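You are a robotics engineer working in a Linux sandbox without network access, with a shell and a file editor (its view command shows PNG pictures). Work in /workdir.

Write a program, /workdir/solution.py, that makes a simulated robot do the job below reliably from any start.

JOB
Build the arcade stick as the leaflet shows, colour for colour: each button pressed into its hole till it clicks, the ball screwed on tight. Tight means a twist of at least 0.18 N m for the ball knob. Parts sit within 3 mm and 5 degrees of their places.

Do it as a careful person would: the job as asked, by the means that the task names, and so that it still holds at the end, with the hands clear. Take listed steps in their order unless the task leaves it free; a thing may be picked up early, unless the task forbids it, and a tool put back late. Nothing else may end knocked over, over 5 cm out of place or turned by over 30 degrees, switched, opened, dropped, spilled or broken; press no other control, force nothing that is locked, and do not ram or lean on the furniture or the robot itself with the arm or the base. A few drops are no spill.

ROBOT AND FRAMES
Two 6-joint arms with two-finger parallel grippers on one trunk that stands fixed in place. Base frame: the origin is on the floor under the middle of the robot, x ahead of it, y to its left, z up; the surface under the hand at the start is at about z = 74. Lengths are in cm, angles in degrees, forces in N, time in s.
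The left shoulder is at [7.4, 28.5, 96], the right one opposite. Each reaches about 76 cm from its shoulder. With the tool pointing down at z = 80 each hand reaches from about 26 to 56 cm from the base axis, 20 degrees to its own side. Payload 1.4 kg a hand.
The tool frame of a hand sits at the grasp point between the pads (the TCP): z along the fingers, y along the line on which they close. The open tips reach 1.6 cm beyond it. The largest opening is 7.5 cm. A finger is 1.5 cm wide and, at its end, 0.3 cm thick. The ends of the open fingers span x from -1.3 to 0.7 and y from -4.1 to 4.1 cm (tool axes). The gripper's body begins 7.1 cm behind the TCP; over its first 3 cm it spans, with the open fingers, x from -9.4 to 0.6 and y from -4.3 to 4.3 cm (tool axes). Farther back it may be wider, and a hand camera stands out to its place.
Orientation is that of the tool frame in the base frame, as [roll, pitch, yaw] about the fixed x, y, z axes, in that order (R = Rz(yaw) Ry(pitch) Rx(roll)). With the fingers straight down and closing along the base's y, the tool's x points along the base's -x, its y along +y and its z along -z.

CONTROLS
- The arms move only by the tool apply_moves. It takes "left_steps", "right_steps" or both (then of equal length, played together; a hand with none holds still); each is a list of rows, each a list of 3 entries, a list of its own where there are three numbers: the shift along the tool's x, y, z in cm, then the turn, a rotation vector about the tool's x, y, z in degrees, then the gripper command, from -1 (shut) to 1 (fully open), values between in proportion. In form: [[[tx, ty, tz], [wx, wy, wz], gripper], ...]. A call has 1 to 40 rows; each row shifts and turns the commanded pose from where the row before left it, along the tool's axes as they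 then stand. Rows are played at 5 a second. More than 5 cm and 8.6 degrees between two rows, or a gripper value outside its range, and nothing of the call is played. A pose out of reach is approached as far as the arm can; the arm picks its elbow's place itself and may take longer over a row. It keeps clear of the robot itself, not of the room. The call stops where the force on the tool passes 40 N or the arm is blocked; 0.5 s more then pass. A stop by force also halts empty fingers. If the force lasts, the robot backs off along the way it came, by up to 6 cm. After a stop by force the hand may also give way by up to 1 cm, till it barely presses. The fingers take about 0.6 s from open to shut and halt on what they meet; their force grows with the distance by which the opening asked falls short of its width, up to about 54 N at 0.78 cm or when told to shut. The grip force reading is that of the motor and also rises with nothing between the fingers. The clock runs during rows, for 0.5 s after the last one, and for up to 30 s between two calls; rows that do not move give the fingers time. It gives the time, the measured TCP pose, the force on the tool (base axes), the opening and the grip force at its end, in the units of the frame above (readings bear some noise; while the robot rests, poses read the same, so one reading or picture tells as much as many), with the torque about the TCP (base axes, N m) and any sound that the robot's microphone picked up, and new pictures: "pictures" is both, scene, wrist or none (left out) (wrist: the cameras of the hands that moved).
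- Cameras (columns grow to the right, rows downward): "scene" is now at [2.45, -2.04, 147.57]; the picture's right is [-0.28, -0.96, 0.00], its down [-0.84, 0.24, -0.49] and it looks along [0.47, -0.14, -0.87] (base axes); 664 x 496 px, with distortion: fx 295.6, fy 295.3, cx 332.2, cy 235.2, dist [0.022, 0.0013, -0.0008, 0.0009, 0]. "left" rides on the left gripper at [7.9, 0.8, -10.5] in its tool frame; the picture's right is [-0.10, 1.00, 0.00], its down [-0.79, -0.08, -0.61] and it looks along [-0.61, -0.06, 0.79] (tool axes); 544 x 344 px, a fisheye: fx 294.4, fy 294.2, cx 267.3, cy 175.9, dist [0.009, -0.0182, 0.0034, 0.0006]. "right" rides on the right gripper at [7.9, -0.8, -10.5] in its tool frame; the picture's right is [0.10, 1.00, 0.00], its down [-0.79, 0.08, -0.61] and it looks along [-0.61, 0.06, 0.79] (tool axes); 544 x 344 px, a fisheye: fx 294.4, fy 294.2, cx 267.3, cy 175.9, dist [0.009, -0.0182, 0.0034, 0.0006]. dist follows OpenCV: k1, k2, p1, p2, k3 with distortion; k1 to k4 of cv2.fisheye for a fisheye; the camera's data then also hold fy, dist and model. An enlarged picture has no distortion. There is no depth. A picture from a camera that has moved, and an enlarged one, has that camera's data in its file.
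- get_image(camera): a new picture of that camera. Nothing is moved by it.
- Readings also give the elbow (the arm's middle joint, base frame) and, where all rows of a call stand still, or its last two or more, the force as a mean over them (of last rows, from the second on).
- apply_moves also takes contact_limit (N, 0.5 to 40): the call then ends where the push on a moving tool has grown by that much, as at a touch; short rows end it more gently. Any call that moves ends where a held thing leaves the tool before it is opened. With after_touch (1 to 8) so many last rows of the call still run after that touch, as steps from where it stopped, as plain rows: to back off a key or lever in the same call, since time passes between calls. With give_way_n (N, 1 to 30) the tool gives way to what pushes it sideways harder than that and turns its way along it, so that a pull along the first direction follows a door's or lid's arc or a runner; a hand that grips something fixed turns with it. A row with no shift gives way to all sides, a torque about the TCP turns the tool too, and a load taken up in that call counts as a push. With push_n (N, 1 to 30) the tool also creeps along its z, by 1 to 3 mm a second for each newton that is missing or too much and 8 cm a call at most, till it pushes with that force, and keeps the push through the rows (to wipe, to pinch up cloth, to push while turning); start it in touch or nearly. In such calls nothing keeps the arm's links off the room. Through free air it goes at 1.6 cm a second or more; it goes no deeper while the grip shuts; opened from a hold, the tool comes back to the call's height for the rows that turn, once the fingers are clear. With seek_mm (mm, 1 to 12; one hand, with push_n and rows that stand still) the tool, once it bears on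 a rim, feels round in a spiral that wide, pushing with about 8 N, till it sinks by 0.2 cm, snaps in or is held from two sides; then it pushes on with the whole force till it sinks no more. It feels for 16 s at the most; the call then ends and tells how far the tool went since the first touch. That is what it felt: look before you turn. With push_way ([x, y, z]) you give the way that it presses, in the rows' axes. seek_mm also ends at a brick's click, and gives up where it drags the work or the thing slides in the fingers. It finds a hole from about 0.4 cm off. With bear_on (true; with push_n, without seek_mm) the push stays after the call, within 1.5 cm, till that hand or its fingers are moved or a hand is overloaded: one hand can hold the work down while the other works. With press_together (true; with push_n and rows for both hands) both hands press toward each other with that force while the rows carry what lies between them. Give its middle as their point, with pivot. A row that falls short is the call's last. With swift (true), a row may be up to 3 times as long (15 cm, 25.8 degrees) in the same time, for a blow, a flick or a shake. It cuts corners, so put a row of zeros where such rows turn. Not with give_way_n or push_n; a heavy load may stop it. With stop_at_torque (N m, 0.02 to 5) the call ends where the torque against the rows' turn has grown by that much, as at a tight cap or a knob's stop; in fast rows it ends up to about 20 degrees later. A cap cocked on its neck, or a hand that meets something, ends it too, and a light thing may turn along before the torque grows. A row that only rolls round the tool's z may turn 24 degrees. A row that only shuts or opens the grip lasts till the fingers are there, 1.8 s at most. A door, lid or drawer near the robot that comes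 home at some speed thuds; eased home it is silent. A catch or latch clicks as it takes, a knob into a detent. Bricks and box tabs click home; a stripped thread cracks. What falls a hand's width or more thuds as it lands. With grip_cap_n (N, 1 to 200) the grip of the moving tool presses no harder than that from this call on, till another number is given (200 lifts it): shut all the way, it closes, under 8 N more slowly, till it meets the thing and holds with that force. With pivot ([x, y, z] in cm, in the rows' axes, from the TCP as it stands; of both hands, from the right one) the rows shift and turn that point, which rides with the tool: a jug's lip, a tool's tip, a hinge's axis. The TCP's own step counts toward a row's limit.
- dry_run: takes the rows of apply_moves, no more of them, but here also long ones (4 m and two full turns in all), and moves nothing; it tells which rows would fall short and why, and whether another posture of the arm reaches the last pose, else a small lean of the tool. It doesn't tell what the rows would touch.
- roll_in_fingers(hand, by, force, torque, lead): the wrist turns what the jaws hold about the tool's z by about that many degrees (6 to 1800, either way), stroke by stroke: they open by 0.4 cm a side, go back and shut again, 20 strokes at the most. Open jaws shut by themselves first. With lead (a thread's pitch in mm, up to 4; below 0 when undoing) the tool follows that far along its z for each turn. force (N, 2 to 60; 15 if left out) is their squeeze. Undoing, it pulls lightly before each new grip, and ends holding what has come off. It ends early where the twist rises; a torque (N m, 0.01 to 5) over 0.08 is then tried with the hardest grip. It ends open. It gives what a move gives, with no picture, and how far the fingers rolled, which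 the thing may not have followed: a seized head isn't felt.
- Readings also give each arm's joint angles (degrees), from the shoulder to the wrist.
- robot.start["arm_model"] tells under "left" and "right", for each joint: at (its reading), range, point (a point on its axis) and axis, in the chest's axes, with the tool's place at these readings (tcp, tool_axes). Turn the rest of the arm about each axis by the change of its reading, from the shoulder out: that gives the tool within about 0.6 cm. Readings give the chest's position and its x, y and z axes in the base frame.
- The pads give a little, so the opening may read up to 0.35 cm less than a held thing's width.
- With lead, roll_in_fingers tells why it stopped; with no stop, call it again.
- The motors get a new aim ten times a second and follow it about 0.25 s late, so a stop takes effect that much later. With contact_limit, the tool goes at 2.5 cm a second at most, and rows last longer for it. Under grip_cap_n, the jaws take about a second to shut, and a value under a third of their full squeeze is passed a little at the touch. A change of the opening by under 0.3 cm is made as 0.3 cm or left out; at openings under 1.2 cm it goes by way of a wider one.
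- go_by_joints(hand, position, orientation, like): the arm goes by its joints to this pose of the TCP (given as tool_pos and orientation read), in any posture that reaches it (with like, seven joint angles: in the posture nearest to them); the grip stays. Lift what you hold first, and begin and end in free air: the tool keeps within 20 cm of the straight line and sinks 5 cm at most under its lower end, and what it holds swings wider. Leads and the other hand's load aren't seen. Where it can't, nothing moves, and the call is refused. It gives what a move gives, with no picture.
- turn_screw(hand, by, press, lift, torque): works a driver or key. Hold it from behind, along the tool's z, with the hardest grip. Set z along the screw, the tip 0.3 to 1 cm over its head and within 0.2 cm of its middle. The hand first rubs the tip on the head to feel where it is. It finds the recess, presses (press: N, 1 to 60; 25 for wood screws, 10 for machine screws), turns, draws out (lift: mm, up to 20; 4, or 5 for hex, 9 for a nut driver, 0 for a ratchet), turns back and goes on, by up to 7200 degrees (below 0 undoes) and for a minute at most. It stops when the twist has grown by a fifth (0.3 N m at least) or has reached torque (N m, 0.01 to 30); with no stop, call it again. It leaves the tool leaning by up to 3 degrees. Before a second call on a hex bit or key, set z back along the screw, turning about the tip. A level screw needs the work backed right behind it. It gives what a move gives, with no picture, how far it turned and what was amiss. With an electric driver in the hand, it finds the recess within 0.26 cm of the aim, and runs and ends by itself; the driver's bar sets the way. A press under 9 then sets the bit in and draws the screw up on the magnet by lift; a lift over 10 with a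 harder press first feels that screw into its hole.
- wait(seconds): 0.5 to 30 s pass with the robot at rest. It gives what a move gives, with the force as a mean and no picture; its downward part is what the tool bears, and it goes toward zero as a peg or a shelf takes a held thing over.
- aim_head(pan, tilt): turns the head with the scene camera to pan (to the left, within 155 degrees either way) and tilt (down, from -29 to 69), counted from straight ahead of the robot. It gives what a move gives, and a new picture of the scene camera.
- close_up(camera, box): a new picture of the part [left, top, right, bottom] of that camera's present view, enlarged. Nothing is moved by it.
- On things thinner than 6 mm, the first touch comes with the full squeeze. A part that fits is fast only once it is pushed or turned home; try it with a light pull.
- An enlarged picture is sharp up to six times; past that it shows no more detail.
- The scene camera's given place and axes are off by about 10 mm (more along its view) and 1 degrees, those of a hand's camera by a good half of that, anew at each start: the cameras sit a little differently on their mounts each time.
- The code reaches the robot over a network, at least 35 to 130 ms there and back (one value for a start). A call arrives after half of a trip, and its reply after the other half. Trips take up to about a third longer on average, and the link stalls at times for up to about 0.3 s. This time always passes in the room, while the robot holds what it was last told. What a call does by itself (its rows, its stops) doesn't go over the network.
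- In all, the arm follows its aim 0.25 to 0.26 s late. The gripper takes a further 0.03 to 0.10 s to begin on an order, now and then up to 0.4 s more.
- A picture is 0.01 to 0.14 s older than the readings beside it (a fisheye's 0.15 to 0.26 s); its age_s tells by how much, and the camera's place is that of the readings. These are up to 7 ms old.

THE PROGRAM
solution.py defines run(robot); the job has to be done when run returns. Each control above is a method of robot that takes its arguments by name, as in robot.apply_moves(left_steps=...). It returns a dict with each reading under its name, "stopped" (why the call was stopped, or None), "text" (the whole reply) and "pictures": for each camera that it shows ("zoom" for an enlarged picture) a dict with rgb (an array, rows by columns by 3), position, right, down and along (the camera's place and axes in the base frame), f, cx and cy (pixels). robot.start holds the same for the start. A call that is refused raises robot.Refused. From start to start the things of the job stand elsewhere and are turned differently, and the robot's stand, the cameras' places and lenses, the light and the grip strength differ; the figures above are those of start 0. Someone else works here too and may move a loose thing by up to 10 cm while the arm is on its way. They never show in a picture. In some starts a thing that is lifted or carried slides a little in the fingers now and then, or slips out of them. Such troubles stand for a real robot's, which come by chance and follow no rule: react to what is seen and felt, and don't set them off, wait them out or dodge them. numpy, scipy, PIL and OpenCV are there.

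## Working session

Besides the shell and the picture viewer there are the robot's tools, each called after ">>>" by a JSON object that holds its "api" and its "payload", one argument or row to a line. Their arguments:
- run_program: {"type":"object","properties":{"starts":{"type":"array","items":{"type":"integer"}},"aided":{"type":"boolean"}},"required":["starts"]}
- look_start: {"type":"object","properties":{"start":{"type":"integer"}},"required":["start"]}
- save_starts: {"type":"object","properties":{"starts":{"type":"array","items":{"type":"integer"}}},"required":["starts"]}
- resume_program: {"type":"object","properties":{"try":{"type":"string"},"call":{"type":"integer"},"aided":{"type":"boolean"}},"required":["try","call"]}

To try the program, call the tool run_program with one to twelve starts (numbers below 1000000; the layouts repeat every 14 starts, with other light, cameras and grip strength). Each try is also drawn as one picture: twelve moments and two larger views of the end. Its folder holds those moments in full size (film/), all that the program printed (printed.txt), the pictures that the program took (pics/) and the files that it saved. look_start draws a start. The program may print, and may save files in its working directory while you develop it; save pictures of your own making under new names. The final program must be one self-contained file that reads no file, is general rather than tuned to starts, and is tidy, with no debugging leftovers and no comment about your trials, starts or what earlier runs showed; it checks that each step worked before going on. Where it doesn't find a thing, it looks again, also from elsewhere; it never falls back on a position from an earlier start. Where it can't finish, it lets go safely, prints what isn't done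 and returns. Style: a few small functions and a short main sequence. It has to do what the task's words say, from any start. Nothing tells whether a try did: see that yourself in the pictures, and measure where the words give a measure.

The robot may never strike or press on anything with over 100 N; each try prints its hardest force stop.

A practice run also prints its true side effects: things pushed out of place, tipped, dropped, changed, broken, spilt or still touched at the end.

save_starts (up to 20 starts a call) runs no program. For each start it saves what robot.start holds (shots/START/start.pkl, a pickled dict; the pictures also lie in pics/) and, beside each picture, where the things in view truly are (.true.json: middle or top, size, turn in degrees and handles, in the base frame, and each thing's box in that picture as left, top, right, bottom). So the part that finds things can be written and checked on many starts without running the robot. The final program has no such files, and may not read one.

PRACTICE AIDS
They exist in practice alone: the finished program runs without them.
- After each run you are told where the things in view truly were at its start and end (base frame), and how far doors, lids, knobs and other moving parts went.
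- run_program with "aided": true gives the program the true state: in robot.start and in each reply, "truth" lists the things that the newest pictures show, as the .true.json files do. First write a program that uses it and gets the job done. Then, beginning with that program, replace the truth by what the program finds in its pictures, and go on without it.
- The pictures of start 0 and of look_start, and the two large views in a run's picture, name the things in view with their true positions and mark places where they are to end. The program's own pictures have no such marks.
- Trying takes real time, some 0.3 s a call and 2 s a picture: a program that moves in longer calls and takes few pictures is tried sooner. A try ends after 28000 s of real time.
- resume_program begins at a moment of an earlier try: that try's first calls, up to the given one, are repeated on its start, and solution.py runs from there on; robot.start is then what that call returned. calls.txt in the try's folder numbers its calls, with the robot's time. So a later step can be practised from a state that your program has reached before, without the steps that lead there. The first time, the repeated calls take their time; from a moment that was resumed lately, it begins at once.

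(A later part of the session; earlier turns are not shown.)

```bash
cd /workdir/dev; cat m3_arm.py m4_shape.py
```

```text
# ---------------------------------------------------------------- arms

JOINT_AXES = np.array([(0, 0, 1), (0, 1, 0), (0, 1, 0), (0, 1, 0), (1, 0, 0), (0, 0, -1.0)])
JOINT_POINTS = np.array([(0, 0, 0), (2, 0, 0), (2, 0, 26.4), (26.5, 0, 32.4), (26.5, 0, 25), (26.5, 0, 25.0)])
JOINT_ZERO = np.array([0, 0, 90, 90, 0, 0.0])
JOINT_LOW = np.array([-123, -63, 33, -86, -83, -116.0])
JOINT_HIGH = np.array([123, 115, 171, 86, 83, 116.0])
FLANGE = pose((22.1, 0, 8.37), np.diag([-1.0, 1.0, -1.0]))
UPPER_ARM, FOREARM, ELBOW_BEND = 26.4, np.hypot(24.5, 6), np.arctan2(6, 24.5)
BACKLASH = np.array([0.15, 0, 0, 0, 0.09, 0.04])
FRICTION = np.array([0.23, 0.3, 0.25, 0.18, 0.24, 0.16])  # by how much an aim leads before its joint moves
STIFFNESS = np.array([80, 80, 80, 10, 10, 10.0])
MODEL_DOUBT = np.r_[1, 1, 1, 5, 3, 4, [2.5] * 3, [0.7] * 3, [0.4] * 3, [0.5] * 3]
TRUNK_FRONT, TRUNK_TOP, SHOULDER_ROOM = 18.5, 87.0, 9.5  # in the base frame, with a margin
OPEN = 7.5


def forward(q):
    """The tool's pose, from the shoulder, for these joint angles."""
    R = turn(JOINT_AXES * (q - JOINT_ZERO)[..., None])
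    joints = pose(JOINT_POINTS - (R @ JOINT_POINTS[..., None])[..., 0], R)
    return functools.reduce(np.matmul, np.moveaxis(joints, -3, 0)) @ FLANGE


def backward(T, least_elbow=20.0):
    """The joint angles for poses of the tool; the arm is stretched where they lie too far."""
    def dot(a, b):
        return (a * b).sum(-1)

    x, y, z, p = np.moveaxis(T[..., :3, :], -1, 0)
    wrist = p - 4.4 * x - 16.63 * z
    out = unit(wrist * [1, 1, 0])
    normal = np.cross(UP, out)
    down = unit(z - dot(z, normal)[..., None] * normal)
    r, h = dot(wrist - 7.4 * down, out) - 2, (wrist - 7.4 * down) @ UP
    cosine = (r * r + h * h - UPPER_ARM ** 2 - FOREARM ** 2) / (2 * UPPER_ARM * FOREARM)
    bend = np.arccos(np.clip(cosine, -1, np.cos(np.radians(least_elbow) - ELBOW_BEND)))
    shoulder = np.arctan2(r, h) - np.arctan2(FOREARM * np.sin(bend), UPPER_ARM + FOREARM * np.cos(bend))
    elbow = bend + ELBOW_BEND
    pitch = np.pi - shoulder - elbow - np.arctan2(dot(down, out), down @ -UP)
    unrolled = np.cross(normal, down)
    return np.degrees(np.stack([np.arctan2(out[..., 1], out[..., 0]), shoulder, elbow, pitch,
                                np.arcsin(np.clip(dot(z, normal), -1, 1)),
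                                np.arctan2(dot(unrolled, -y), dot(unrolled, x))], -1))


def wind_up(q, force, torque=(0, 0, 0)):
    """By how much the joints' aims must lead them to exert this force and torque at the TCP."""
    T = forward(q)
    motions = [to_vector(inv(T) @ forward(q + 0.1 * step)) for step in np.eye(6)] / np.radians(0.1)
    load = np.r_[np.array(force) @ T[:3, :3] / 100, np.radians(np.array(torque) @ T[:3, :3])]
    return np.degrees(motions @ load / STIFFNESS)


def subdivided(path, pace):
    """A path of joint angles in steps that are short enough for a row."""
    dense = [path[0]]
    for q in path[1:]:
        step = to_vector(inv(forward(dense[-1])) @ forward(q))
        count = max(np.linalg.norm(step[:3]), np.linalg.norm(step[3:]) / 1.7, abs(q - dense[-1]).max() / 2.4) / pace
        dense += list(np.linspace(dense[-1], q, int(count) + 2)[1:])
    return dense


def leeway(q):
    """How far the joints are from their limits."""
    return np.minimum(q - JOINT_LOW, JOINT_HIGH - q).min(-1)


def hand_points(width):
    """Points on the hand, in the tool's frame: its camera, its body and its fingers."""
    points = [(x, y, z) for x, z in ((7.1, -11.1), (8.7, -9.9), (9.9, -11.4), (8.4, -12.7)) for y in (-1.8, 0, 1.8)]
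    points += [(x, y, -7.1) for x in (-9.4, -6, -2.7, 0.6) for y in (-4.3, -1.5, 1.5, 4.3)]
    for z, far, thick in ((1.6, -0.6, 0.3), (0.5, -1.3, 0.45), (-1.2, -2.4, 0.7), (-3, -4, 1.5), (-5, -6, 2.2)):
        points += [(x, side * (width / 2 + y), z) for x in (far, 0, 0.6) for y in (0, thick) for side in (-1, 1)]
    return np.array(points)


class Arm:
    """One arm, with a model of how its true pose differs from its readings."""

    def __init__(self, robot, side):
        self.robot, self.side = robot, side
        self.shoulder = pose((6, 30 if side == "left" else -30, 96))
        self.lens = robot.start["pictures"][side]
        self.q, self.sounds = np.zeros(6), ""
        self.read(robot.start)
        self.sent, self.aim = self.q, forward(self.q)  # the command, as joint angles and as the rows add up
        self.grip, self.swaying, self.aim_known = 1.0, False, True
        self.hold = None  # the pose of what it holds, in the tool's frame
        self.stated_mount = inv(self.shoulder @ self.reading) @ camera_pose(self.lens)
        self.mount = self.stated_mount
        self.base, self.errors, self.sightings = np.eye(4), np.zeros(18), []
        self.offset = np.eye(4)  # what the latest picture showed to be amiss in the model

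    def read(self, reply):
        self.reply = reply
        R = Rotation.from_euler("xyz", reply[self.side + "_orientation"], degrees=True).as_matrix()
        self.reading = inv(self.shoulder) @ pose(reply[self.side + "_tool_pos"], R)
        motors = backward(self.reading)
        self.q = np.clip(self.q, motors - BACKLASH, motors + BACKLASH)
        self.width, self.borne = reply[self.side + "_gripper_width"], reply[self.side + "_force"][2]
        self.twist = reply[self.side + "_wrist_torque"][2]
        self.sounds += str(reply.get("heard", ""))

    def camera_at(self, q, errors):
        """Errors: joint offsets, the shoulder's place, the camera's place on the hand."""
        return self.base @ to_pose(errors[6:12]) @ forward(q + errors[:6]) @ self.stated_mount @ to_pose(errors[12:])

    @property
    def camera(self):
        return self.offset @ self.camera_at(self.q, self.errors)

    @property
    def tool(self):
        return self.tool_at(self.q)

    def tool_at(self, q):
        return self.offset @ self.camera_at(q, self.errors) @ inv(self.mount)

    def joints(self, T):
        """The joint readings that put the fingers at these poses."""
        before = inv(self.offset @ self.base @ to_pose(self.errors[6:12]))
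        after = self.mount @ inv(self.stated_mount @ to_pose(self.errors[12:]))
        return backward(before @ T @ after, JOINT_LOW[2] + self.errors[2]) - self.errors[:6]

    def learn(self, view):
        """Takes in where a view truly was and refits the model."""
        self.sightings.append((self.q, view.T))

        def misses(x):
            gaps = [to_vector(inv(T) @ self.camera_at(q, x * MODEL_DOUBT)) for q, T in self.sightings]
            return np.r_[np.ravel(np.array(gaps) / np.repeat([0.08, 0.15], 3)), x]

        self.errors = least_squares(misses, self.errors / MODEL_DOUBT, max_nfev=15).x * MODEL_DOUBT

    def look(self, point, half_angle):
        self.rest()
        view = enlarge(self.robot, self.side, self.lens, apply(inv(self.camera), point), half_angle)
        view.T = self.camera
        return view

    def row(self, q):
        """The row that takes the aim to these joint angles, in the hundredths that the robot counts in."""
        step = to_vector(inv(self.aim) @ forward(q)).round(2) * (abs(q - self.sent).max() > 1e-6)
        self.sent, self.aim, self.q = q, self.aim @ to_pose(step), np.clip(self.q, q - 1.0, q + 1.0)
        return [step[:3].tolist(), step[3:].tolist(), self.grip]

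    def play(self, path, pace=3.0, **options):
        """Sends the joints' aims through these angles."""
        path = subdivided([self.sent, *path], pace)[1:]
        for first in range(0, len(path), 40):
            rows = [self.row(q) for q in path[first:first + 40]]
            self.read(self.robot.apply_moves(**{self.side + "_steps": rows}, **options))
            self.swaying = True
            if self.reply["stopped"] or "out of reach" in self.reply["text"]:
                why = self.reply["stopped"] or "out of reach"
                self.read(self.robot.wait(seconds=1))
                self.sent, self.aim, self.aim_known = self.q, forward(self.q), False
                raise Trouble(f"the {self.side} arm was stopped ({why})")

    def move(self, *poses):
        """Moves the fingers through these poses in straight lines."""
        start, path = self.tool, []
        for T in poses:
            shift, spin = T[:3, 3] - start[:3, 3], to_vector(inv(start) @ T)[3:]
            count = int(max(np.linalg.norm(shift) / 2.5, np.linalg.norm(spin) / 4.5)) + 1
            path += [shifted(start, shift * k) @ pose(R=turn(spin * k)) for k in np.arange(1, count + 1) / count]
            start = T
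        self.play(np.clip(self.joints(np.array(path)), JOINT_LOW, JOINT_HIGH))

    def raised(self, T):
        """The pose, lifted as far as the hand and its load need to pass over everything."""
        points = apply(T, hand_points(5.0))
        from_case = np.linalg.norm(np.maximum(abs(points[:, :2]) - CASE_HALF, 0), axis=1)
        x, _, z = apply(self.shoulder @ forward(self.joints(T)), hand_points(5.0)).T
        lifts = np.r_[0, np.clip(10 - from_case, 1, 7.5) - points[:, 2], TRUNK_TOP + 2 - z - 3 * np.maximum(x - TRUNK_FRONT - 1, 0)]
        return shifted(T, UP * lifts.max())

    def travel(self, T):
        """Moves the fingers up, across and down to a pose."""
        first, last = self.joints(np.array([self.raised(self.tool), self.raised(T)]))
        across = np.linspace(first, last, int(abs(last - first).max() / 5) + 2)
        self.move(*[self.raised(self.tool_at(q)) for q in across], T)

    def nudged(self, q, shift):
        """The joint angles that shift the fingers from where these angles put them."""
        return backward(shifted(forward(q), shift @ self.base[:3, :3]))

    def settle(self, T, tolerance):
        """Corrects, in free air, what the joints' friction has left of the way to a pose."""
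        for _ in range(14):
            error = T[:3, 3] - self.tool[:3, 3]
            if (abs(error) < tolerance).all():
                break
            self.play([self.nudged(self.sent, np.clip(0.8 * error, -0.3, 0.3))])

    def rest(self):
        """Lets the arm come to rest if it has moved since it last did."""
        if self.swaying:
            self.play([self.sent] * 2)
        self.swaying = False

    @property
    def parking(self):
        """Joint angles that keep the arm out of the head's view."""
        return backward(tool_pose(np.array([19.0, 14 if self.side == "left" else -14, 4]), 0, 0))

    def park(self):
        self.offset = np.eye(4)
        if abs(self.sent - self.parking).max() > 1:
            self.travel(self.tool_at(self.parking))
        if not self.aim_known:
            T = self.shoulder @ forward(self.parking)
            orientation = Rotation.from_matrix(T[:3, :3]).as_euler("xyz", degrees=True)
            self.read(self.robot.go_by_joints(hand=self.side, position=T[:3, 3].tolist(), orientation=orientation.tolist()))
            self.sent, self.aim, self.aim_known = self.parking, forward(self.parking), True

    def set_grip(self, width, **options):
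        self.grip = float(np.clip(2 * width / OPEN - 1, -1, 1))
        self.play([self.sent], **options)


# ---------------------------------------------------------------- parts in pictures

class Shape:
    """A turned part. Its profile runs counter-clockwise, as (radius, height above its foot)."""

    def __init__(self, name, profile, lying=None):
        corners = np.array(profile, float)
        self.name, self.lying = name, lying
        self.radius, self.height = corners.max(0)
        fine = np.vstack([np.linspace(a, b, int(np.linalg.norm(b - a) / 0.12) + 2)[:-1]
                          for a, b in zip(corners, np.roll(corners, -1, 0))])
        along = unit(np.roll(fine, -1, 0) - fine)
        around = np.array([level(a) for a in range(0, 360, 4)])
        self.skin = fine[:, None, :1] * around + fine[:, None, 1:] * UP
        self.normals = along[:, None, 1:] * around - along[:, None, :1] * UP
        before = np.roll(along, 1, 0)
        self.creases = ((before[:, 0] * along[:, 1] - before[:, 1] * along[:, 0] > 0.4) & (fine[:, 0] > 0.05))[:, None]
        self.tangents = np.cross(UP, around) + 0 * self.skin
        solid = cv2.fillPoly(np.zeros((500, 500), np.uint8), [np.int32(corners * 100 + 20)], 1)
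        solid[:, :20] = solid[:, 20:21]
        self.solid = cv2.erode(solid, np.ones((3, 3)))

    def hidden(self, points, eye):
        path = points[:, None] + np.arange(0.04, 4, 0.06)[:, None] * unit(eye - points)[:, None]
        cells = np.clip(np.array([path[..., 2], np.hypot(path[..., 0], path[..., 1])]) * 100 + 20.5, 0, 499)
        return self.solid[tuple(cells.astype(int))].any(1)

    def outline(self, eye):
        """The points where the surface turns away from the eye or has a crease, and their normals."""
        facing = (self.normals * (eye - self.skin)).sum(2, keepdims=True)
        points, normals = [], []
        for axis in (0, 1):
            other = np.roll(facing, 1, axis)
            edge = (facing * other < 0)[..., 0] & (np.hypot(self.skin[..., 0], self.skin[..., 1]) > 0.05)
            share = abs(facing) / (abs(facing) + abs(other) + 1e-9)
            points.append((self.skin + axis * share * (np.roll(self.skin, 1, 1) - self.skin))[edge])
            normals.append((self.normals + share * (np.roll(self.normals, 1, axis) - self.normals))[edge])
        crease = self.creases & (np.minimum(facing, np.roll(facing, 1, 0))[..., 0] > 0.12 * np.linalg.norm(eye))
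        points.append(self.skin[crease])
        normals.append(np.cross(self.tangents[crease], eye - self.skin[crease]))
        points, normals = np.vstack(points), unit(np.vstack(normals))
        seen = ~self.hidden(points, eye)
        return points[seen], normals[seen]

    def face(self, eye):
        """Points spread over the side that the eye sees."""
        squarely = (self.normals * unit(eye - self.skin)).sum(2) > 0.25
        points = self.skin[squarely & (np.hypot(self.skin[..., 0], self.skin[..., 1]) > 0.4)]
        points = points[::len(points) // 150 + 1]
        return points[~self.hidden(points, eye)]

    def resting(self, spot, heading=None):
        """The pose with its middle over a spot of a surface: standing, or lying toward a heading."""
        if heading is None:
            return pose(spot)
        tilt, height = self.lying
        R = turn(UP * heading) @ turn([0, tilt, 0])
        return pose(spot + UP * height - R[:, 2] * self.height / 2, R)

    def flipped(self, T):
        return T @ pose(UP * self.height, turn([180, 0, 0]))


BUTTON = Shape("button", [(0, 0), (1.26, 0), (1.457, 0.24), (1.457, 2.0), (1.65, 2.0), (1.65, 2.22), (1.518, 2.36),
                          (1.29, 2.36), (1.29, 2.2), (1.23, 2.2)]
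               + [(1.23 * k, 3.0 - 0.32 * k * k) for k in np.linspace(1, 0, 7)], lying=(83.5, 1.6))
SLEEVE = Shape("sleeve", [(0.465, 0), (0.7, 0), (0.7, 2.6), (0.465, 2.6)], lying=(90, 0.7))
WASHER = Shape("washer", [(0.746, 0), (1.9, 0), (1.9, 0.22), (0.746, 0.22)])
BALL = Shape("ball", [(0, 0)] + [(1.75 * np.sin(a), 1.58 - 1.75 * np.cos(a)) for a in np.linspace(0.445, np.pi, 40)])


class Fingertips:
    """The outer edges of the fingers' ends, in the tool's frame."""
    height = 0.0

    def __init__(self, width):
        width += 0.21 * (width > 0.5)  # the pads stand proud of the fingers
        edge = np.array([(0.455 - 0.18 * z, z) for z in np.arange(0, 1.41, 0.05)]
                        + [(0.19, 1.45), (0.176, 1.5), (0.148, 1.56), (0.12, 1.605), (0.08, 1.63)])
        self.points = np.vstack([np.insert(edge * [side, 1] + [side * width / 2, 0], 0, 0.55, 1) for side in (-1, 1)])
        self.along = np.vstack([np.insert(np.gradient(edge, axis=0) * [side, 1], 0, 0, 1) for side in (-1, 1)])

    def outline(self, eye):
        return self.points, unit(np.cross(self.along, eye - self.points))


HUES = {"red": (-25, 11), "orange": (11, 33), "yellow": (33, 70), "green": (85, 165), "blue": (200, 250)}


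def tinted(rgb, colour):
    """Which of these pixels have the colour."""
    hsv = cv2.cvtColor(np.float32(rgb).reshape(1, -1, 3), cv2.COLOR_RGB2HSV).reshape(rgb.shape)
    hue, strength, light = np.moveaxis(hsv, -1, 0)
    if colour == "white":
        return (strength < 0.3) & (light > 40)
    low, high = HUES[colour]
    return ((hue - low) % 360 < high - low) & (strength > 0.36) & (light > 22)


def colour_share(view, shape, T, colour):
    """How much of a part at pose T has the colour, leaving out what glare has bleached."""
    points = apply(T, shape.face(apply(inv(T), view.T[:3, 3])))
    uv = view.pixel(points[view.shows(points)])
    if len(uv) == 0:
        return 0.0
    rgb = sample(view.rgb, uv)
    right = tinted(rgb, colour) & view.inside(uv)
    return right.mean() / max((right | (rgb.min(1) < 140)).mean(), 0.08)


def trace(view, shape, T):
    """The outline of a part at pose T: its points, their pixels and the way across it there."""
    camera = inv(T) @ view.T
    points, normals = shape.outline(camera[:3, 3])
    shown = view.shows(apply(T, points))
    points, normals = points[shown], normals[shown]
    return points, view.pixel(points, camera), unit((normals @ camera[:3, :3])[:, :2])


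def edge_field(rgb, sigma):
    """The direction of the picture's edges, as the cosine and sine of twice their angle."""
    dy, dx = np.gradient(blur(rgb, max(1.0, sigma / 3)), axis=(0, 1))
    xx, yy, xy = (dx * dx).sum(2), (dy * dy).sum(2), (dx * dy).sum(2)
    return blur(np.dstack([xx - yy, 2 * xy]) / (xx + yy + 12)[..., None], sigma)


def search(view, shape, poses, span, depths=(0,), colour=None):
    """Slides each pose across the line of sight, by up to `span`; gives the likeliest ones first."""
    sight = poses[0][:3, 3] - view.T[:3, 3]
    side = unit(np.cross(sight, view.T[:3, 1]))
    steps = np.arange(-span, span + 0.01, 0.1)
    shifts = np.array(list(itertools.product(steps, steps, depths))) @ [side, unit(np.cross(sight, side)), unit(sight)]
    field = edge_field(view.rgb, 0.05 * view.f / np.linalg.norm(sight))
    tint = np.float32(tinted(view.rgb, colour)) if colour else None
    found = []
    for T in poses:
        points, _, across = (a[::2] for a in trace(view, shape, T))
        doubled = np.c_[across[:, 0] ** 2 - across[:, 1] ** 2, 2 * across[:, 0] * across[:, 1]]
        uv = view.pixel(apply(T, points) + shifts[:, None])
        score = ((sample(field, uv) * doubled).sum(2) * view.inside(uv)).mean(1)
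        if colour:
            face = apply(T, shape.face(apply(inv(T), view.T[:3, 3]))[::4])
            score += 0.3 * sample(tint, view.pixel(face + shifts[:, None])).mean(1)
        found.append((score.max(), shifted(T, shifts[score.argmax()])))
    return [T for _, T in sorted(found, key=lambda pair: -pair[0])]


def find_edges(image, uv, across, reach):
    """Looks `reach` pixels to either side of each pixel for the strongest step of colour."""
    steps = np.arange(-reach - 1.5, reach + 1.6, 0.5)
    line = sample(image, uv[:, None] + steps[:, None] * across[:, None])
    slope, steps = np.linalg.norm(line[:, 4:] - line[:, :-4], axis=2), steps[2:-2]
    peak = (slope[:, 1:-1] >= slope[:, 2:]) & (slope[:, 1:-1] >= slope[:, :-2])
    best = (peak * slope[:, 1:-1] * (1 - 0.6 * (steps[1:-1] / (reach + 0.1)) ** 2)).argmax(1) + 1
    low, top, high = (slope[np.arange(len(uv)), best + k] for k in (-1, 0, 1))
    offset = steps[best] + 0.25 * np.clip((high - low) / (2 * top - low - high + 1e-6), -1, 1)
    return uv + offset[:, None] * across, peak.any(1) & (top > 7)


def fit_part(view, shape, T, doubt):
    """Moves a part's pose till its outline fits; also tells what share of the outline does."""
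    image, middle = blur(view.rgb, 0.8), pose(UP * shape.height / 2)
    per_cm = view.f / np.linalg.norm(T[:3, 3] - view.T[:3, 3])
    x, doubt = np.zeros(6), np.array(doubt, float)

    def moved(x):
        tilt = (x[3:] * doubt[3:]) @ T[:3, :3] * [1, 1, 0]
        return pose(x[:3] * doubt[:3]) @ T @ middle @ pose(R=turn(tilt)) @ inv(middle)

    for reach in np.maximum(per_cm * np.array([0.12, 0.09, 0.06, 0.04]), 2).round():
        points, uv, across = trace(view, shape, moved(x))
        found, good = find_edges(image, uv, across, reach)
        good &= view.inside(uv)

        def misses(x):
            return ((view.pixel(apply(moved(x), points)) - found) * across).sum(1)[good]

        x = least_squares(lambda x: np.r_[soft(misses(x) / (0.15 * reach + 0.1)), x], x, max_nfev=10).x
    return moved(x), (abs(misses(x)) < 0.8).sum() / len(points)


def see(view, shape, colour, poses, span, depths=(0,), doubt=(0.4, 0.4, 0.4, 2, 2, 2)):
    """The pose of a part that is within `span` of one of these poses, or None."""
    fits = [fit_part(view, shape, T, doubt) for T in search(view, shape, poses, span, depths, colour)[:4]]
    T, share = max(fits, key=lambda fit: fit[1])
    return T if share > 0.55 and colour_share(view, shape, T, colour) > (0.7 if colour == "white" else 0.3) else None
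```

```bash
cd /workdir/dev; cat m5_scene.py m6_plan.py
```

```text
# ---------------------------------------------------------------- the head's camera

BUTTON_COLOURS = ("red", "yellow", "green", "white")
BOARD_MIDDLE, BOARD_HALF = np.array([-0.8, 0.0]), np.array([16.0, 27.5])


class Part:
    def __init__(self, shape, colour, T):
        self.shape, self.colour, self.T = shape, colour, T

    def __str__(self):
        return f"{self.colour} {self.shape.name}"

    @property
    def middle(self):
        return apply(self.T, UP * self.shape.height / 2)

    @property
    def likenesses(self):
        """The poses that look the same: sleeve and washer have no top or bottom."""
        return [self.T, self.shape.flipped(self.T)] if self.shape in (SLEEVE, WASHER) else [self.T]


def floor_z(point):
    """The height of what lies under a point: the case, the board or the table."""
    if (abs(point[:2]) < CASE_HALF).all():
        return 0.0
    return BOARD_Z if (abs(point[:2] - BOARD_MIDDLE) < BOARD_HALF + 0.5).all() else TABLE_Z


def grounded(view, uv, height):
    """Where the thing at this pixel is, if it is that high above what it rests on."""
    for z in (0.0, BOARD_Z, TABLE_Z):
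        point = view.on_plane(uv, z + height)
        if floor_z(point) >= z:
            return point


def grid(xs, ys, step):
    return np.stack(np.meshgrid(np.arange(*xs, step), np.arange(*ys, step), 0.0, indexing="ij"), -1)[:, :, 0]


def best_match(image, templates):
    """The score, the index and the corner of the template (with its mask) that matches best."""
    found = []
    for index, (template, mask) in enumerate(templates):
        match = np.nan_to_num(cv2.matchTemplate(image, template, cv2.TM_CCOEFF_NORMED, mask=np.uint8(mask)), posinf=0)
        found.append((match.max(), index, np.unravel_index(match.argmax(), match.shape)))
    return max(found)


class Head:
    """The scene camera. It is used while the arms are parked."""

    def __init__(self, robot):
        self.robot, self.to_case = robot, None
        self.aims = itertools.cycle(((0, 50), (-20, 45), (20, 45), (0, 60)))
        self.turn()

    def turn(self):
        pan, tilt = next(self.aims)
        self.lens = self.robot.aim_head(pan=pan, tilt=tilt)["pictures"]["scene"]

    def find_case(self, filled):
        """Finds the case where it last was or, failing that, anywhere; gives a close view of it."""
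        for attempt in range(self.to_case is None, 6):
            if attempt > 1:
                self.turn()
            if attempt:
                self.to_case = inv(self.guess_case(filled))
            view = self.look(np.zeros(3), 11)
            if attempt:
                swing_to_panel(view, 2.25, filled)
            if fit_panel(view, (3, 3)) > 400 - 22 * filled:
                self.to_case = view.T @ inv(camera_pose(self.lens))
                return view
        raise Trouble("the case was not found")

    def guess_case(self, filled):
        """About where the case is, in the base frame."""
        view = View(self.robot.get_image(camera="scene")["pictures"]["scene"])
        table, window = grid((25, 100), (-55, 55), 0.3) + UP * (74 - TABLE_Z), grid((-15, 15), (-15, 15), 0.3)
        turns = turn(np.outer(np.arange(-45, 46, 3), UP))
        panels = [panel_colours(window @ R, filled) for R in turns]
        _, index, corner = best_match(sample(view.rgb, view.pixel(table)), [(blur(c, 0.8), m) for c, m in panels])
        return pose(table[corner] - window[0, 0], turns[index])

    def look(self, point, half_angle):
        T = self.to_case @ camera_pose(self.lens)
        view = enlarge(self.robot, "scene", self.lens, apply(inv(T), point), half_angle)
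        view.T = T
        return view

    def read_leaflet(self):
        """The buttons' colours, hole by hole, from the drawing that shows the stick from above."""
        window, scales = grid((-4.5, 4.5), (-6, 6), 0.07), np.arange(0.3, 0.41, 0.015)
        drawings = []
        for scale in scales:
            points = window / scale
            disc = np.linalg.norm(points[..., None, :] - HOLES, axis=-1).min(-1) < 1.5
            paper = (abs(points[..., :2]) > CASE_HALF + [0.4, 0]).any(-1)
            drawings.append((np.float32(disc | paper), (abs(points[..., :2]) < CASE_HALF + [2, 0.8]).all(-1)))
        sheet = np.array([(0.3, 0, 0.92), (0, 1, 0), (0, 0, 0)]) * [[1.1], [1], [1]]
        for half_angle in (12, 18, 28):
            middle = np.array([24.5, -13.0, -2.5])
            view = self.look(middle, half_angle)
            flat = sample(view.rgb, view.pixel(middle + grid((-half_angle, half_angle), (-1.5 * half_angle, 1.5 * half_angle), 0.07) @ sheet))
            score, index, corner = best_match(flat.max(2), drawings)
            spots = np.int32(corner + (HOLES * scales[index] - window[0, 0])[:, :2] / 0.07)
            shares = np.array([[tinted(flat[r - 3:r + 4, c - 3:c + 4], colour).mean() for colour in BUTTON_COLOURS]
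                               for r, c in spots])
            if score > 0.6 and (shares.max(1) > 0.7).all():
                return [BUTTON_COLOURS[k] for k in shares.argmax(1)]
        raise Trouble("the leaflet could not be read")


def survey(eye):
    """The colour and rough place of every blob on the table that could be a part."""
    view, step = eye.look(np.array([-18.0, 0, TABLE_Z]), 34), 0.15
    uv = view.pixel(grid((-48, 16), (-52, 52), step) + UP * (TABLE_Z + 2))
    rgb, blobs = blur(sample(view.rgb, uv), 0.7), []
    around = cv2.medianBlur(np.uint8(rgb.mean(2)), 81)
    for colour in BUTTON_COLOURS + ("blue", "orange"):
        mask = tinted(rgb, colour) & view.inside(uv)
        if colour in ("white", "orange"):
            mask &= (rgb.min(2) if colour == "white" else rgb.max(2)) > np.minimum(1.3 * around, 240)
        disc = cv2.getStructuringElement(cv2.MORPH_ELLIPSE, (9, 9) if colour == "white" else (4, 4))
        mask = np.float32(cv2.morphologyEx(np.uint8(mask), cv2.MORPH_OPEN, disc))
        density = blur(mask, 1.0 / step)
        peaks = (density > (0.1 if colour == "blue" else 0.22)) & (density == cv2.dilate(density, np.ones((25, 25))))
        peaks &= blur(mask, 2.5 / step) < 0.5
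        blobs += [(colour, grounded(view, pixel, 1.8)) for pixel in uv[peaks]]
    return blobs


def inspect(eye, shape, colour, point):
    """The loose part near this point, seen from close up, or None."""
    view, spot = eye.look(point, 9), np.r_[point[:2], floor_z(point)]
    poses = [shape.resting(spot)] + [shape.resting(spot, a) for a in range(0, 360, 15) if shape.lying]
    T = see(view, shape, colour, poses, 1.2, doubt=(0.2, 0.2, 0.2, 0.2, 0.2, 8))
    if T is None:
        return None
    middle = Part(shape, colour, T).middle
    height = shape.height / 2 + 0.8 * (shape is WASHER) if abs(T[2, 2]) > 0.9 else shape.lying[1]
    return Part(shape, colour, shifted(T, grounded(view, view.pixel(middle), height) - middle))


# ---------------------------------------------------------------- planning

# Per part: the height at which it is held, and how far beyond the TCP that is.
HOLDS = {BUTTON: (2.1, 0.9), SLEEVE: (1.4, 1.2), WASHER: (0.1, 1.15), BALL: (1.58, 0.6)}
# Per part, the height of its foot: where it meets its seat, where it is let go and where it ends.
LEVELS = {BUTTON: (0.0, -0.8, -2.0), SLEEVE: (3.5, 1.2, -0.1), WASHER: (3.5, 1.2, 0.0), BALL: (3.5, 3.1, 2.5)}
PUSHES = {BUTTON: 5.0, SLEEVE: 3.0, WASHER: 2.5, BALL: 2.5}  # N, the most that is used to get it there
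PICK_ROOM, SEAT_ROOM = 1.7, 0.6  # by how much the fingers open wider than a part
LEANS = np.arange(-180, 180, 4)
SPINS = pose(R=turn(np.outer(np.arange(-180, 180, 7.5), UP)))
DICE = np.random.default_rng(0)
SIGHT_LINE = np.linspace((7.9, 0, -10.5), (2.6, 0, -3.3), 5)
FIXTURES = [(*STICK[:2], 0.5, 3.5), (-6.8, 18, 0.8, BOARD_Z + 0.9), (-6.8, -18, 0.8, BOARD_Z + 0.9)]
STOPOVERS = ([(-6.3, y) for y in (-10, -5, 0, 5, 10)] + [(-13.3, y) for y in range(-24, 25, 6)]
             + [(x, y) for x in (-20, -26, -32) for y in range(-24, 25, 6)])


def clearance(points, posts):
    """How far these points are from table, board, case, leaflet and posts (x, y, radius, top)."""
    def box(middle, half, top):
        gaps = np.concatenate([abs(points[..., :2] - middle) - half, points[..., 2:] - top], -1)
        return np.linalg.norm(np.maximum(gaps, 0), axis=-1) + np.minimum(gaps.max(-1), 0)

    x, y, z = np.moveaxis(points, -1, 0)
    gaps = [z - TABLE_Z, 20 - x, box(0, CASE_HALF, 0), box(BOARD_MIDDLE, BOARD_HALF, BOARD_Z)]
    return np.min(gaps + [np.maximum(np.hypot(x - a, y - b) - radius, z - top) for a, b, radius, top in posts], 0)


def awkwardness(arm, tools, width, posts):
    """How poor each of these poses of the tool is for this arm; infinite where it can't be used."""
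    q = arm.joints(tools)
    slack = np.minimum(leeway(q), leeway(arm.joints(shifted(tools, 4 * UP))) + 1)
    usable = (slack > 0) & (tools[..., 2, 2] < 0.1)
    tools, q = tools[usable], q[usable]
    points = apply(forward(q), hand_points(width))
    x, _, z = np.moveaxis(points + arm.shoulder[:3, 3], -1, 0)
    gap = np.min([clearance(apply(tools, np.vstack([hand_points(width), SIGHT_LINE])), posts).min(-1),
                  np.maximum(x - TRUNK_FRONT, z - TRUNK_TOP).min(-1),
                  np.linalg.norm(points[..., :2], axis=-1).min(-1) - SHOULDER_ROOM], 0)
    costs = np.full(slack.shape, np.inf)
    costs[usable] = (np.where(gap > -0.15, 0.4 / np.maximum(gap, 0.012), np.inf) + 5 / np.maximum(slack[usable] - 3, 0.15)
                     + (q[:, 4] / 70) ** 2 + (q[:, 5] / 110) ** 2 + 1 + tools[:, 2, 2])
    return costs


def best_spin(arm, T, hold, width, posts):
    """The pose T of a turned part, spun about its axis as suits the hand that has it in this hold."""
    costs = awkwardness(arm, T @ SPINS @ inv(hold), width, posts)
    if np.isinf(costs.min()):
        raise Trouble(f"the {arm.side} hand has no room there")
    return T @ SPINS[costs.argmin()]


def free_spots(posts):
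    """Where a part may be put down for a new grip, the roomiest first."""
    spots = [np.array([x, y, floor_z(np.array([x, y]))]) for x, y in STOPOVERS]
    room = [min(np.hypot(spot[0] - x, spot[1] - y) - radius for x, y, radius, _ in posts) for spot in spots]
    return [spots[k] for k in np.argsort(room)[::-1] if room[k] > (2.2 if spots[k][2] == 0 else 3.5)]


def first_leg(arms, part, seat, stops, posts, whim):
    """The easiest way of a part to its seat, with new grips at these stops where they help.

    Gives its cost and, for its first leg, the arm, the part's pose in the tool's frame,
    its pose at the start and that at the stop, which is None for the seat.
    """
    shape, starts = part.shape, part.likenesses
    height, depth = HOLDS[shape]
    holds = [inv(tool_pose(UP * height, 0, lean, depth)) for lean in LEANS]
    grasps = SPINS @ np.linalg.inv(holds)[:, None]
    places = [shifted(pose(seat), UP * LEVELS[shape][1]), *stops, *starts]
    rooms = [SEAT_ROOM] + [PICK_ROOM] * (len(places) - 1)
    costs = np.array([[awkwardness(arm, T @ grasps, 2 * shape.radius + room, posts).min(1)
                       for T, room in zip(places, rooms)] for arm in arms])
    costs[:, 0] += np.where(abs(LEANS) < 68, (np.maximum(abs(LEANS) - 40, 0) / 10) ** 2, np.inf)  # a flat view of the seat
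    legs = 4 + costs[:, :, None] + costs[:, None, :-len(starts)]  # by arm, from, to, lean
    to_go = np.r_[0, np.full(len(stops), np.inf)]
    for _ in range(3):
        to_go = np.minimum(to_go, (legs.min((0, 3))[:-len(starts)] + to_go).min(1))
    totals = legs[:, -len(starts):] + to_go[:, None] + DICE.uniform(0, whim, (len(arms), 1, 1, len(LEANS)))
    arm, start, stop, lean = np.unravel_index(totals.argmin(), totals.shape)
    return totals.min(), arms[arm], holds[lean], starts[start], places[stop] if stop else None


def plan(arms, parts, seat, posts, whim):
    """The first leg for the part that is easiest to bring; `whim` lets other ways have a chance."""
    shape, spots = parts[0].shape, free_spots(posts)
    standing = [shape.resting(spot) for spot in spots if shape is not WASHER]
    lying = [shape.resting(spot, a) for spot in spots[:8] for a in range(0, 360, 45) if shape.lying and spot[2] < 0]
    for stops, enough in (([], 13), (standing, 26), (standing + lying, np.inf)):
        ways = [first_leg(arms, part, seat, stops, apart_from(part, posts), whim) + (part,) for part in parts]
        cost, *leg = min(ways, key=lambda way: way[0])
        if cost < enough:
            return leg
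    raise Trouble(f"no hand can bring the {parts[0]} to its place")


def apart_from(part, posts):
    return [post for post in posts if np.linalg.norm(post[:2] - part.middle[:2]) > 1.4]
```

```bash
cd /workdir/dev; cat m7_hand.py m8_job.py
```

```text
# ---------------------------------------------------------------- using a hand's camera

def calibrate(arm):
    """Learns from pictures of the panel where the hand's camera truly is."""
    toward = heading_of(-arm.base[:3, 3])
    for swing, lean, distance in ((0, 25, 30), (-35, 25, 26), (0, 15, 42), (35, 25, 26), (30, 45, 20),
                                  (0, 45, 17), (-30, 45, 20), (0, 40, 42)):
        T = tool_pose(np.zeros(3), toward + swing, lean)
        sight = turn(UP * (toward + swing)) @ turn([0, 70 - lean, 0])[:, 0]
        poses = [shifted(T, -d * sight - (T @ arm.mount)[:3, 3]) for d in range(distance, 60)]
        reachable = [q for q in arm.joints(np.array(poses)) if leeway(q) > 6]
        if reachable:
            arm.play(reachable[:1])
            view = arm.look(np.zeros(3), 32 if distance < 40 else 22)
            swing_to_panel(view, 5.25 if arm.sightings else 12)
            if fit_panel(view) > 300:
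                arm.learn(view)
    if len(arm.sightings) < 4:
        raise Trouble(f"the {arm.side} hand's camera did not find the case")


def find_fingers(arm):
    """Learns where the fingertips are in the camera's view, with the table behind them."""
    for heading in (0, 20, -20):
        arm.play([backward(tool_pose(np.array([26.0, 0, -4]), heading, 0))])
        T = np.eye(4)
        for width, span, depths in ((0, 1.5, (0,)), (6, 0, np.arange(-2, 2, 0.1))):
            arm.set_grip(width)
            view = arm.look(apply(arm.tool, UP * 1.2), 17)
            view.T, tips = arm.mount, Fingertips(arm.width)
            T, share = fit_part(view, tips, search(view, tips, [T], span, depths)[0], (0.2, 0.2, 0.2, 0.3, 0.3, 0.3))
        if share > 0.7:
            arm.mount = inv(T) @ arm.mount
            return
    raise Trouble(f"the {arm.side} fingertips were not seen")


def find_panel(arm, point):
    """Corrects the arm's pose by the panel's marks about a point; tells whether they were found."""
    view = arm.look(point, 32)
    believed = view.T
    slide_to_panel(view, 1.2)
    found = fit_panel(view, (0.4, 1.0), (8, 5, 3, 2.5)) > 80
    if found:
        arm.offset = view.T @ inv(believed) @ arm.offset
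    return found


def find_part(arm, part, span):
    """Corrects the arm's pose by the sight of a part."""
    view = arm.look(part.middle, 17)
    T = see(view, part.shape, part.colour, [part.T], span, (-0.5, 0, 0.5), (0.4, 0.4, 0.4, 0.5, 0.5, 8))
    if T is None:
        raise Trouble(f"the {part} is not where it was")
    arm.offset = part.T @ inv(T) @ arm.offset


def find_hold(arm, part):
    """Measures how the part sits in the fingers; tells whether that is about as was thought."""
    shape = part.shape
    view = arm.look(apply(arm.tool @ arm.hold, UP * shape.height / 2), 14)
    view.jaws, pinch = (arm.tool, arm.width), pose(UP * HOLDS[shape][1])
    tilts = (0,) if shape is BALL else (0, -8, 8, -16, 16)
    guesses = [arm.tool @ pinch @ pose(R=turn([0, tilt, 0])) @ inv(pinch) @ arm.hold for tilt in tilts]
    T = see(view, shape, part.colour, guesses, 0.7, np.linspace(-0.6, 0.6, 5), (0.4,) * 3 + (0.1 if shape is BALL else 4,) * 3)
    if T is None or abs((inv(arm.tool) @ T)[1, 3]) > 0.3:
        raise Trouble(f"the {part} is not properly in the fingers")
    change, arm.hold = to_vector(inv(arm.tool @ arm.hold) @ T), inv(arm.tool) @ T
    return np.linalg.norm(change[:3]) < 0.7 and np.linalg.norm(change[3:]) < 6


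# ---------------------------------------------------------------- handling parts

def pick(arm, part, hold, posts):
    """Takes a part so that it has this pose in the tool's frame."""
    width = 2 * part.shape.radius
    part.T = best_spin(arm, part.T, hold, width + PICK_ROOM, posts)
    grasp = part.T @ inv(hold)
    arm.set_grip(width + PICK_ROOM)
    arm.travel(shifted(grasp, 4 * UP))
    find_part(arm, part, 1.5)
    arm.move(shifted(grasp, 0.5 * UP))
    arm.settle(grasp, 0.25)
    find_part(arm, part, 0.5)
    arm.settle(grasp, (0.2, 0.2, 0.15))
    hold = inv(arm.tool) @ part.T
    arm.set_grip(0, grip_cap_n=25)
    if abs(arm.width + 0.15 - width) > 0.3:
        arm.set_grip(width + PICK_ROOM)
        raise Trouble(f"the fingers missed the {part}")
    arm.hold = shifted(hold, (0, -apply(hold, UP * HOLDS[part.shape][0])[1], 0))


def feel_down(arm, goal, push, widest):
    """Lowers the held part's foot to a goal; tells whether it got there.

    Where the part catches, the hand bears straight down with up to `push` and then stirs, up to `widest`.
    """
    aim, slack, error = arm.sent, arm.sent - arm.q, goal - (arm.tool @ arm.hold)[:3, 3]
    lead = load = radius = 0.0
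    for _ in range(60):
        down = np.clip(0.6 - lead, 0, max(0.25, -lead))
        aim = arm.nudged(aim, np.r_[np.clip(0.7 * error[:2], -0.2, 0.2) * (error[2] < -0.35), -down])
        stirs = [arm.nudged(aim, radius * level(a)) - aim for a in range(0, 720, 60) if radius] + [np.zeros(6)]
        arm.play(aim + wind_up(arm.q, -load * UP) + stirs + FRICTION * np.sign(stirs))
        before, error = error, goal - (arm.tool @ arm.hold)[:3, 3]
        lead += down - (error[2] - before[2])
        if lead < 0.55:
            load, radius = max(load - 0.5, 0), 0.0
        elif load < push:
            load += 0.5
        else:
            radius += 0.04
        if error[2] > -0.1 or radius > widest:
            break
    arm.play([arm.q + slack])
    return error[2] > -0.1


def release(arm, width):
    arm.set_grip(width)
    arm.hold = None
    arm.move(shifted(arm.tool, 3 * UP))


def put_down(arm, part, T):
    """Sets the held part down at a pose, by feel."""
    arm.travel(shifted(T @ inv(arm.hold), 1.5 * UP))
    arm.settle(shifted(T @ inv(arm.hold), UP), 0.3)
    feel_down(arm, T[:3, 3] - 1.5 * UP, 1.5, 0)
    release(arm, 2 * part.shape.radius + PICK_ROOM)


def line_up(arm, part, seat, posts):
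    """Brings the held part just over its seat; gives the pose to lower it to, or None if it slid meanwhile."""
    mouth, deep, _ = LEVELS[part.shape]
    T = best_spin(arm, pose(seat + UP * deep), arm.hold, 2 * part.shape.radius + SEAT_ROOM, posts)
    hover = max(mouth + 2 - deep, 3.5 - (T @ inv(arm.hold) @ arm.mount)[2, 3])
    arm.travel(shifted(T @ inv(arm.hold), UP * hover))
    if not find_panel(arm, seat + UP * mouth):
        raise Trouble("the case is not where it was")
    if not find_hold(arm, part):
        return None
    over = shifted(T @ inv(arm.hold), UP * (mouth + 0.8 - deep))
    arm.move(shifted(over, 0.3 * UP))
    arm.settle(over, (0.15, 0.15, 0.3))
    if arm.camera[2, 3] > 2.5:
        find_panel(arm, seat + UP * mouth)
    if not find_hold(arm, part):
        return None
    arm.settle(over, (0.2, 0.2, 0.4))
    return T


def insert(arm, part, seat, posts):
    """Puts the held part into its hole or onto the shaft."""
    arm.offset = np.eye(4)
    for _ in range(6):
        T = line_up(arm, part, seat, posts)
        if T is not None and feel_down(arm, T[:3, 3], PUSHES[part.shape], 0.3):
            release(arm, 2 * part.shape.radius + SEAT_ROOM)
            return
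    raise Trouble(f"the {part} would not go in")


def press(arms, hole, posts):
    """Presses a button with the shut fingers, harder and harder till it clicks."""
    tip = pose((-0.45, 0, -1.6))
    tools = np.array([tool_pose(hole + UP, a, lean) @ tip for a in range(-90, 90, 5) for lean in range(0, 70, 2)])
    costs = np.array([awkwardness(arm, tools, 0, posts) + 4 * tools[:, 2, 2] for arm in arms])
    if np.isinf(costs.min()):
        raise Trouble("no hand can press the button")
    arm, T = arms[costs.min(1).argmin()], tools[costs.min(0).argmin()]
    arm.set_grip(0, grip_cap_n=200)
    arm.travel(shifted(T, UP * max(1.5, 3.5 - (T @ arm.mount)[2, 3])))
    if not find_panel(arm, hole):
        raise Trouble("the case is not where it was")
    arm.move(shifted(T, 0.4 * UP))
    arm.settle(shifted(T, 0.2 * UP), (0.2, 0.2, 0.3))
    q = arm.joints(T) + arm.sent - arm.q
    resting = q + wind_up(q, -5 * UP)
    arm.play([resting] * 2, pace=2)
    for force in range(15, 28, 3):
        arm.play([q + wind_up(q, -force * UP), resting], pace=4.9)
        if "snap" in arm.sounds:
            break
    arm.play([q], pace=2)


def widest_stroke(arms, posts):
    """The arm and the tool's poses for the longest clockwise turn of the ball."""
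    strokes = []
    for arm, lean in itertools.product(arms, range(24, 57, 4)):
        tools = np.array([tool_pose(STICK + UP * 4.1, a, lean, HOLDS[BALL][1]) for a in range(120, -121, -5)])
        usable = np.flatnonzero(awkwardness(arm, tools, 4.8, posts) < 4.5)
        for run in np.split(usable, np.flatnonzero(np.diff(usable) > 1) + 1):
            spare = max(len(run) - 19, 0) // 2
            strokes.append((min(len(run), 19) - lean / 8, arm, tools[run[spare:spare + 19]]))
    _, arm, tools = max(strokes, key=lambda stroke: stroke[0])
    if len(tools) < 3:
        raise Trouble("no hand can turn the ball")
    return arm, tools


def screw(arms, ball, posts):
    """Turns the ball, stroke by stroke, till it resists and the pads slip on it."""
    arm, tools = widest_stroke(arms, posts)
    tools = shifted(tools, ball.T[:3, 3] + UP * (HOLDS[BALL][0] - 4.1) - STICK)
    arm.set_grip(4.8)
    arm.travel(shifted(tools[0], 3 * UP))
    twists = []
    for stroke in range(9 * 72 // (len(tools) - 1)):
        if stroke == 0:
            find_part(arm, ball, 1.2)
        arm.move(*(tools[::-1] if stroke else tools[:1]))
        arm.settle(tools[0], 0.25)
        if stroke % 4 == 0:
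            find_part(arm, ball, 0.5)
            arm.settle(tools[0], 0.25)
        slack = arm.sent - arm.q
        arm.set_grip(0, grip_cap_n=25)
        if abs(arm.width - 3.33) < 0.3:
            arm.play(arm.joints(shifted(tools[1:], -0.5 * UP)) + slack, pace=4)
        twists.append(arm.twist)
        arm.set_grip(4.8)
        if stroke > 3 and min(twists[-2:]) > np.median(twists) + 0.2:
            return
    raise Trouble("the ball did not get tight")


# ---------------------------------------------------------------- the job

class Job:
    def __init__(self, robot):
        self.arms = [Arm(robot, side) for side in ("left", "right")]
        for arm in self.arms:
            arm.play([arm.parking])
        self.head, self.fitted, self.posts = Head(robot), [], FIXTURES

    def step_back(self):
        """Parks the arms and finds the case anew; gives a close view of it."""
        for arm in self.arms:
            arm.park()
        view = self.head.find_case(min(len(self.fitted), len(HOLES)))
        case = inv(self.head.to_case)
        for arm in self.arms:
            arm.base = inv(pose(case[:3, 3], turn(UP * heading_of(case[:3, 0])))) @ arm.shoulder
        return view

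    def prepare(self):
        """Gets to know the hands; gives the buttons' colours."""
        self.step_back()
        colours = self.head.read_leaflet()
        for arm in self.arms:
            calibrate(arm)
            find_fingers(arm)
            arm.park()
        return colours

    def find(self, shape, colour):
        """The loose parts of this kind. Notes what stands in the hands' way."""
        for eye in (self.head, *self.arms):
            blobs = [(tint, point) for tint, point in survey(eye)
                     if all(np.linalg.norm((point - part.middle)[:2]) > 2.4 for part in self.fitted)]
            if eye is self.head:
                self.posts = (FIXTURES + [(*point[:2], 1.9, point[2] + 1.4) for _, point in blobs]
                              + [(*part.middle[:2], radius, top) for part in self.fitted[:len(HOLES)]
                                 for radius, top in ((1.6, 0.25), (1.2, 0.75))])
            parts = [inspect(eye, shape, colour, point) for tint, point in blobs if tint == colour]
            if any(parts):
                return [part for part in parts if part]
        self.head.turn()
        raise Trouble(f"no loose {colour} {shape.name} is in sight")

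    def seated(self, shape, colour, seat):
        """The part as it sits in its hole or on the shaft, or None."""
        view, (_, deep, home) = self.step_back(), LEVELS[shape]
        poses = [pose(seat + UP * z) for z in np.arange(home, deep + 0.3, 0.1)]
        T = see(view, shape, colour, poses, 0, doubt=(0.03, 0.03, 0.3, 1, 1, 1))
        return None if T is None else Part(shape, colour, T)

    def carry(self, shape, colour, seat, failures):
        """Carries a part to its seat, or a stage nearer. If that fails, it puts the part back."""
        parts = self.find(shape, colour)
        arm, hold, T, stop, part = plan(self.arms, parts, seat, self.posts, whim=2 * max(failures - 1, 0))
        part, posts = Part(shape, colour, T), apart_from(part, self.posts)
        pick(arm, part, hold, posts)
        offset = arm.offset
        try:
            if stop is None:
                insert(arm, part, seat, posts)
            else:
                put_down(arm, part, best_spin(arm, stop, arm.hold, 2 * shape.radius + PICK_ROOM, posts))
        except Trouble:
            if arm.width > shape.radius:
                arm.offset = offset
                put_down(arm, part, part.T)
            raise

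    def bring(self, shape, colour, seat):
        """Gets a part into its hole or onto the shaft."""
        failures = 0
        for _ in range(12):
            try:
                part = self.seated(shape, colour, seat)
                if part:
                    return part
                self.carry(shape, colour, seat, failures)
            except Trouble as trouble:
                failures += 1
                print(f"{trouble}; trying again")
        raise Trouble(f"the {colour} {shape.name} could not be fitted")

    def fit_button(self, colour, hole):
        for arm in self.arms:
            arm.sounds = ""
        for _ in range(4):
            part = self.bring(BUTTON, colour, hole)
            if any("snap" in arm.sounds for arm in self.arms):
                self.fitted.append(part)
                return
            try:
                press(self.arms, hole, self.posts)
            except Trouble as trouble:
                print(f"{trouble}; trying again")
        raise Trouble(f"the {part} did not click")

    def slip_on(self, shape, colour):
        part = self.bring(shape, colour, STICK)
        if part.T[2, 3] > LEVELS[shape][2] + 0.25:
            raise Trouble(f"the {part} did not go all the way down")
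        self.fitted.append(part)

    def fit_ball(self, colour):
        screw(self.arms, self.bring(BALL, colour, STICK), self.posts)
        ball = self.seated(BALL, colour, STICK)
        if not ball or ball.T[2, 3] > LEVELS[BALL][2] + 0.2:
            raise Trouble("the ball is not screwed all the way down")
        self.fitted.append(ball)


def run(robot):
    job = Job(robot)
    try:
        for colour, hole in zip(job.prepare(), HOLES):
            job.fit_button(colour, hole)
        job.slip_on(SLEEVE, "blue")
        job.slip_on(WASHER, "orange")
        job.fit_ball("blue")
        print("The arcade stick is built.")
    except Trouble as trouble:
        print(f"Not finished: {trouble}. Fitted so far: {', '.join(map(str, job.fitted)) or 'nothing'}.")
        for arm in job.arms:
            arm.park()
```

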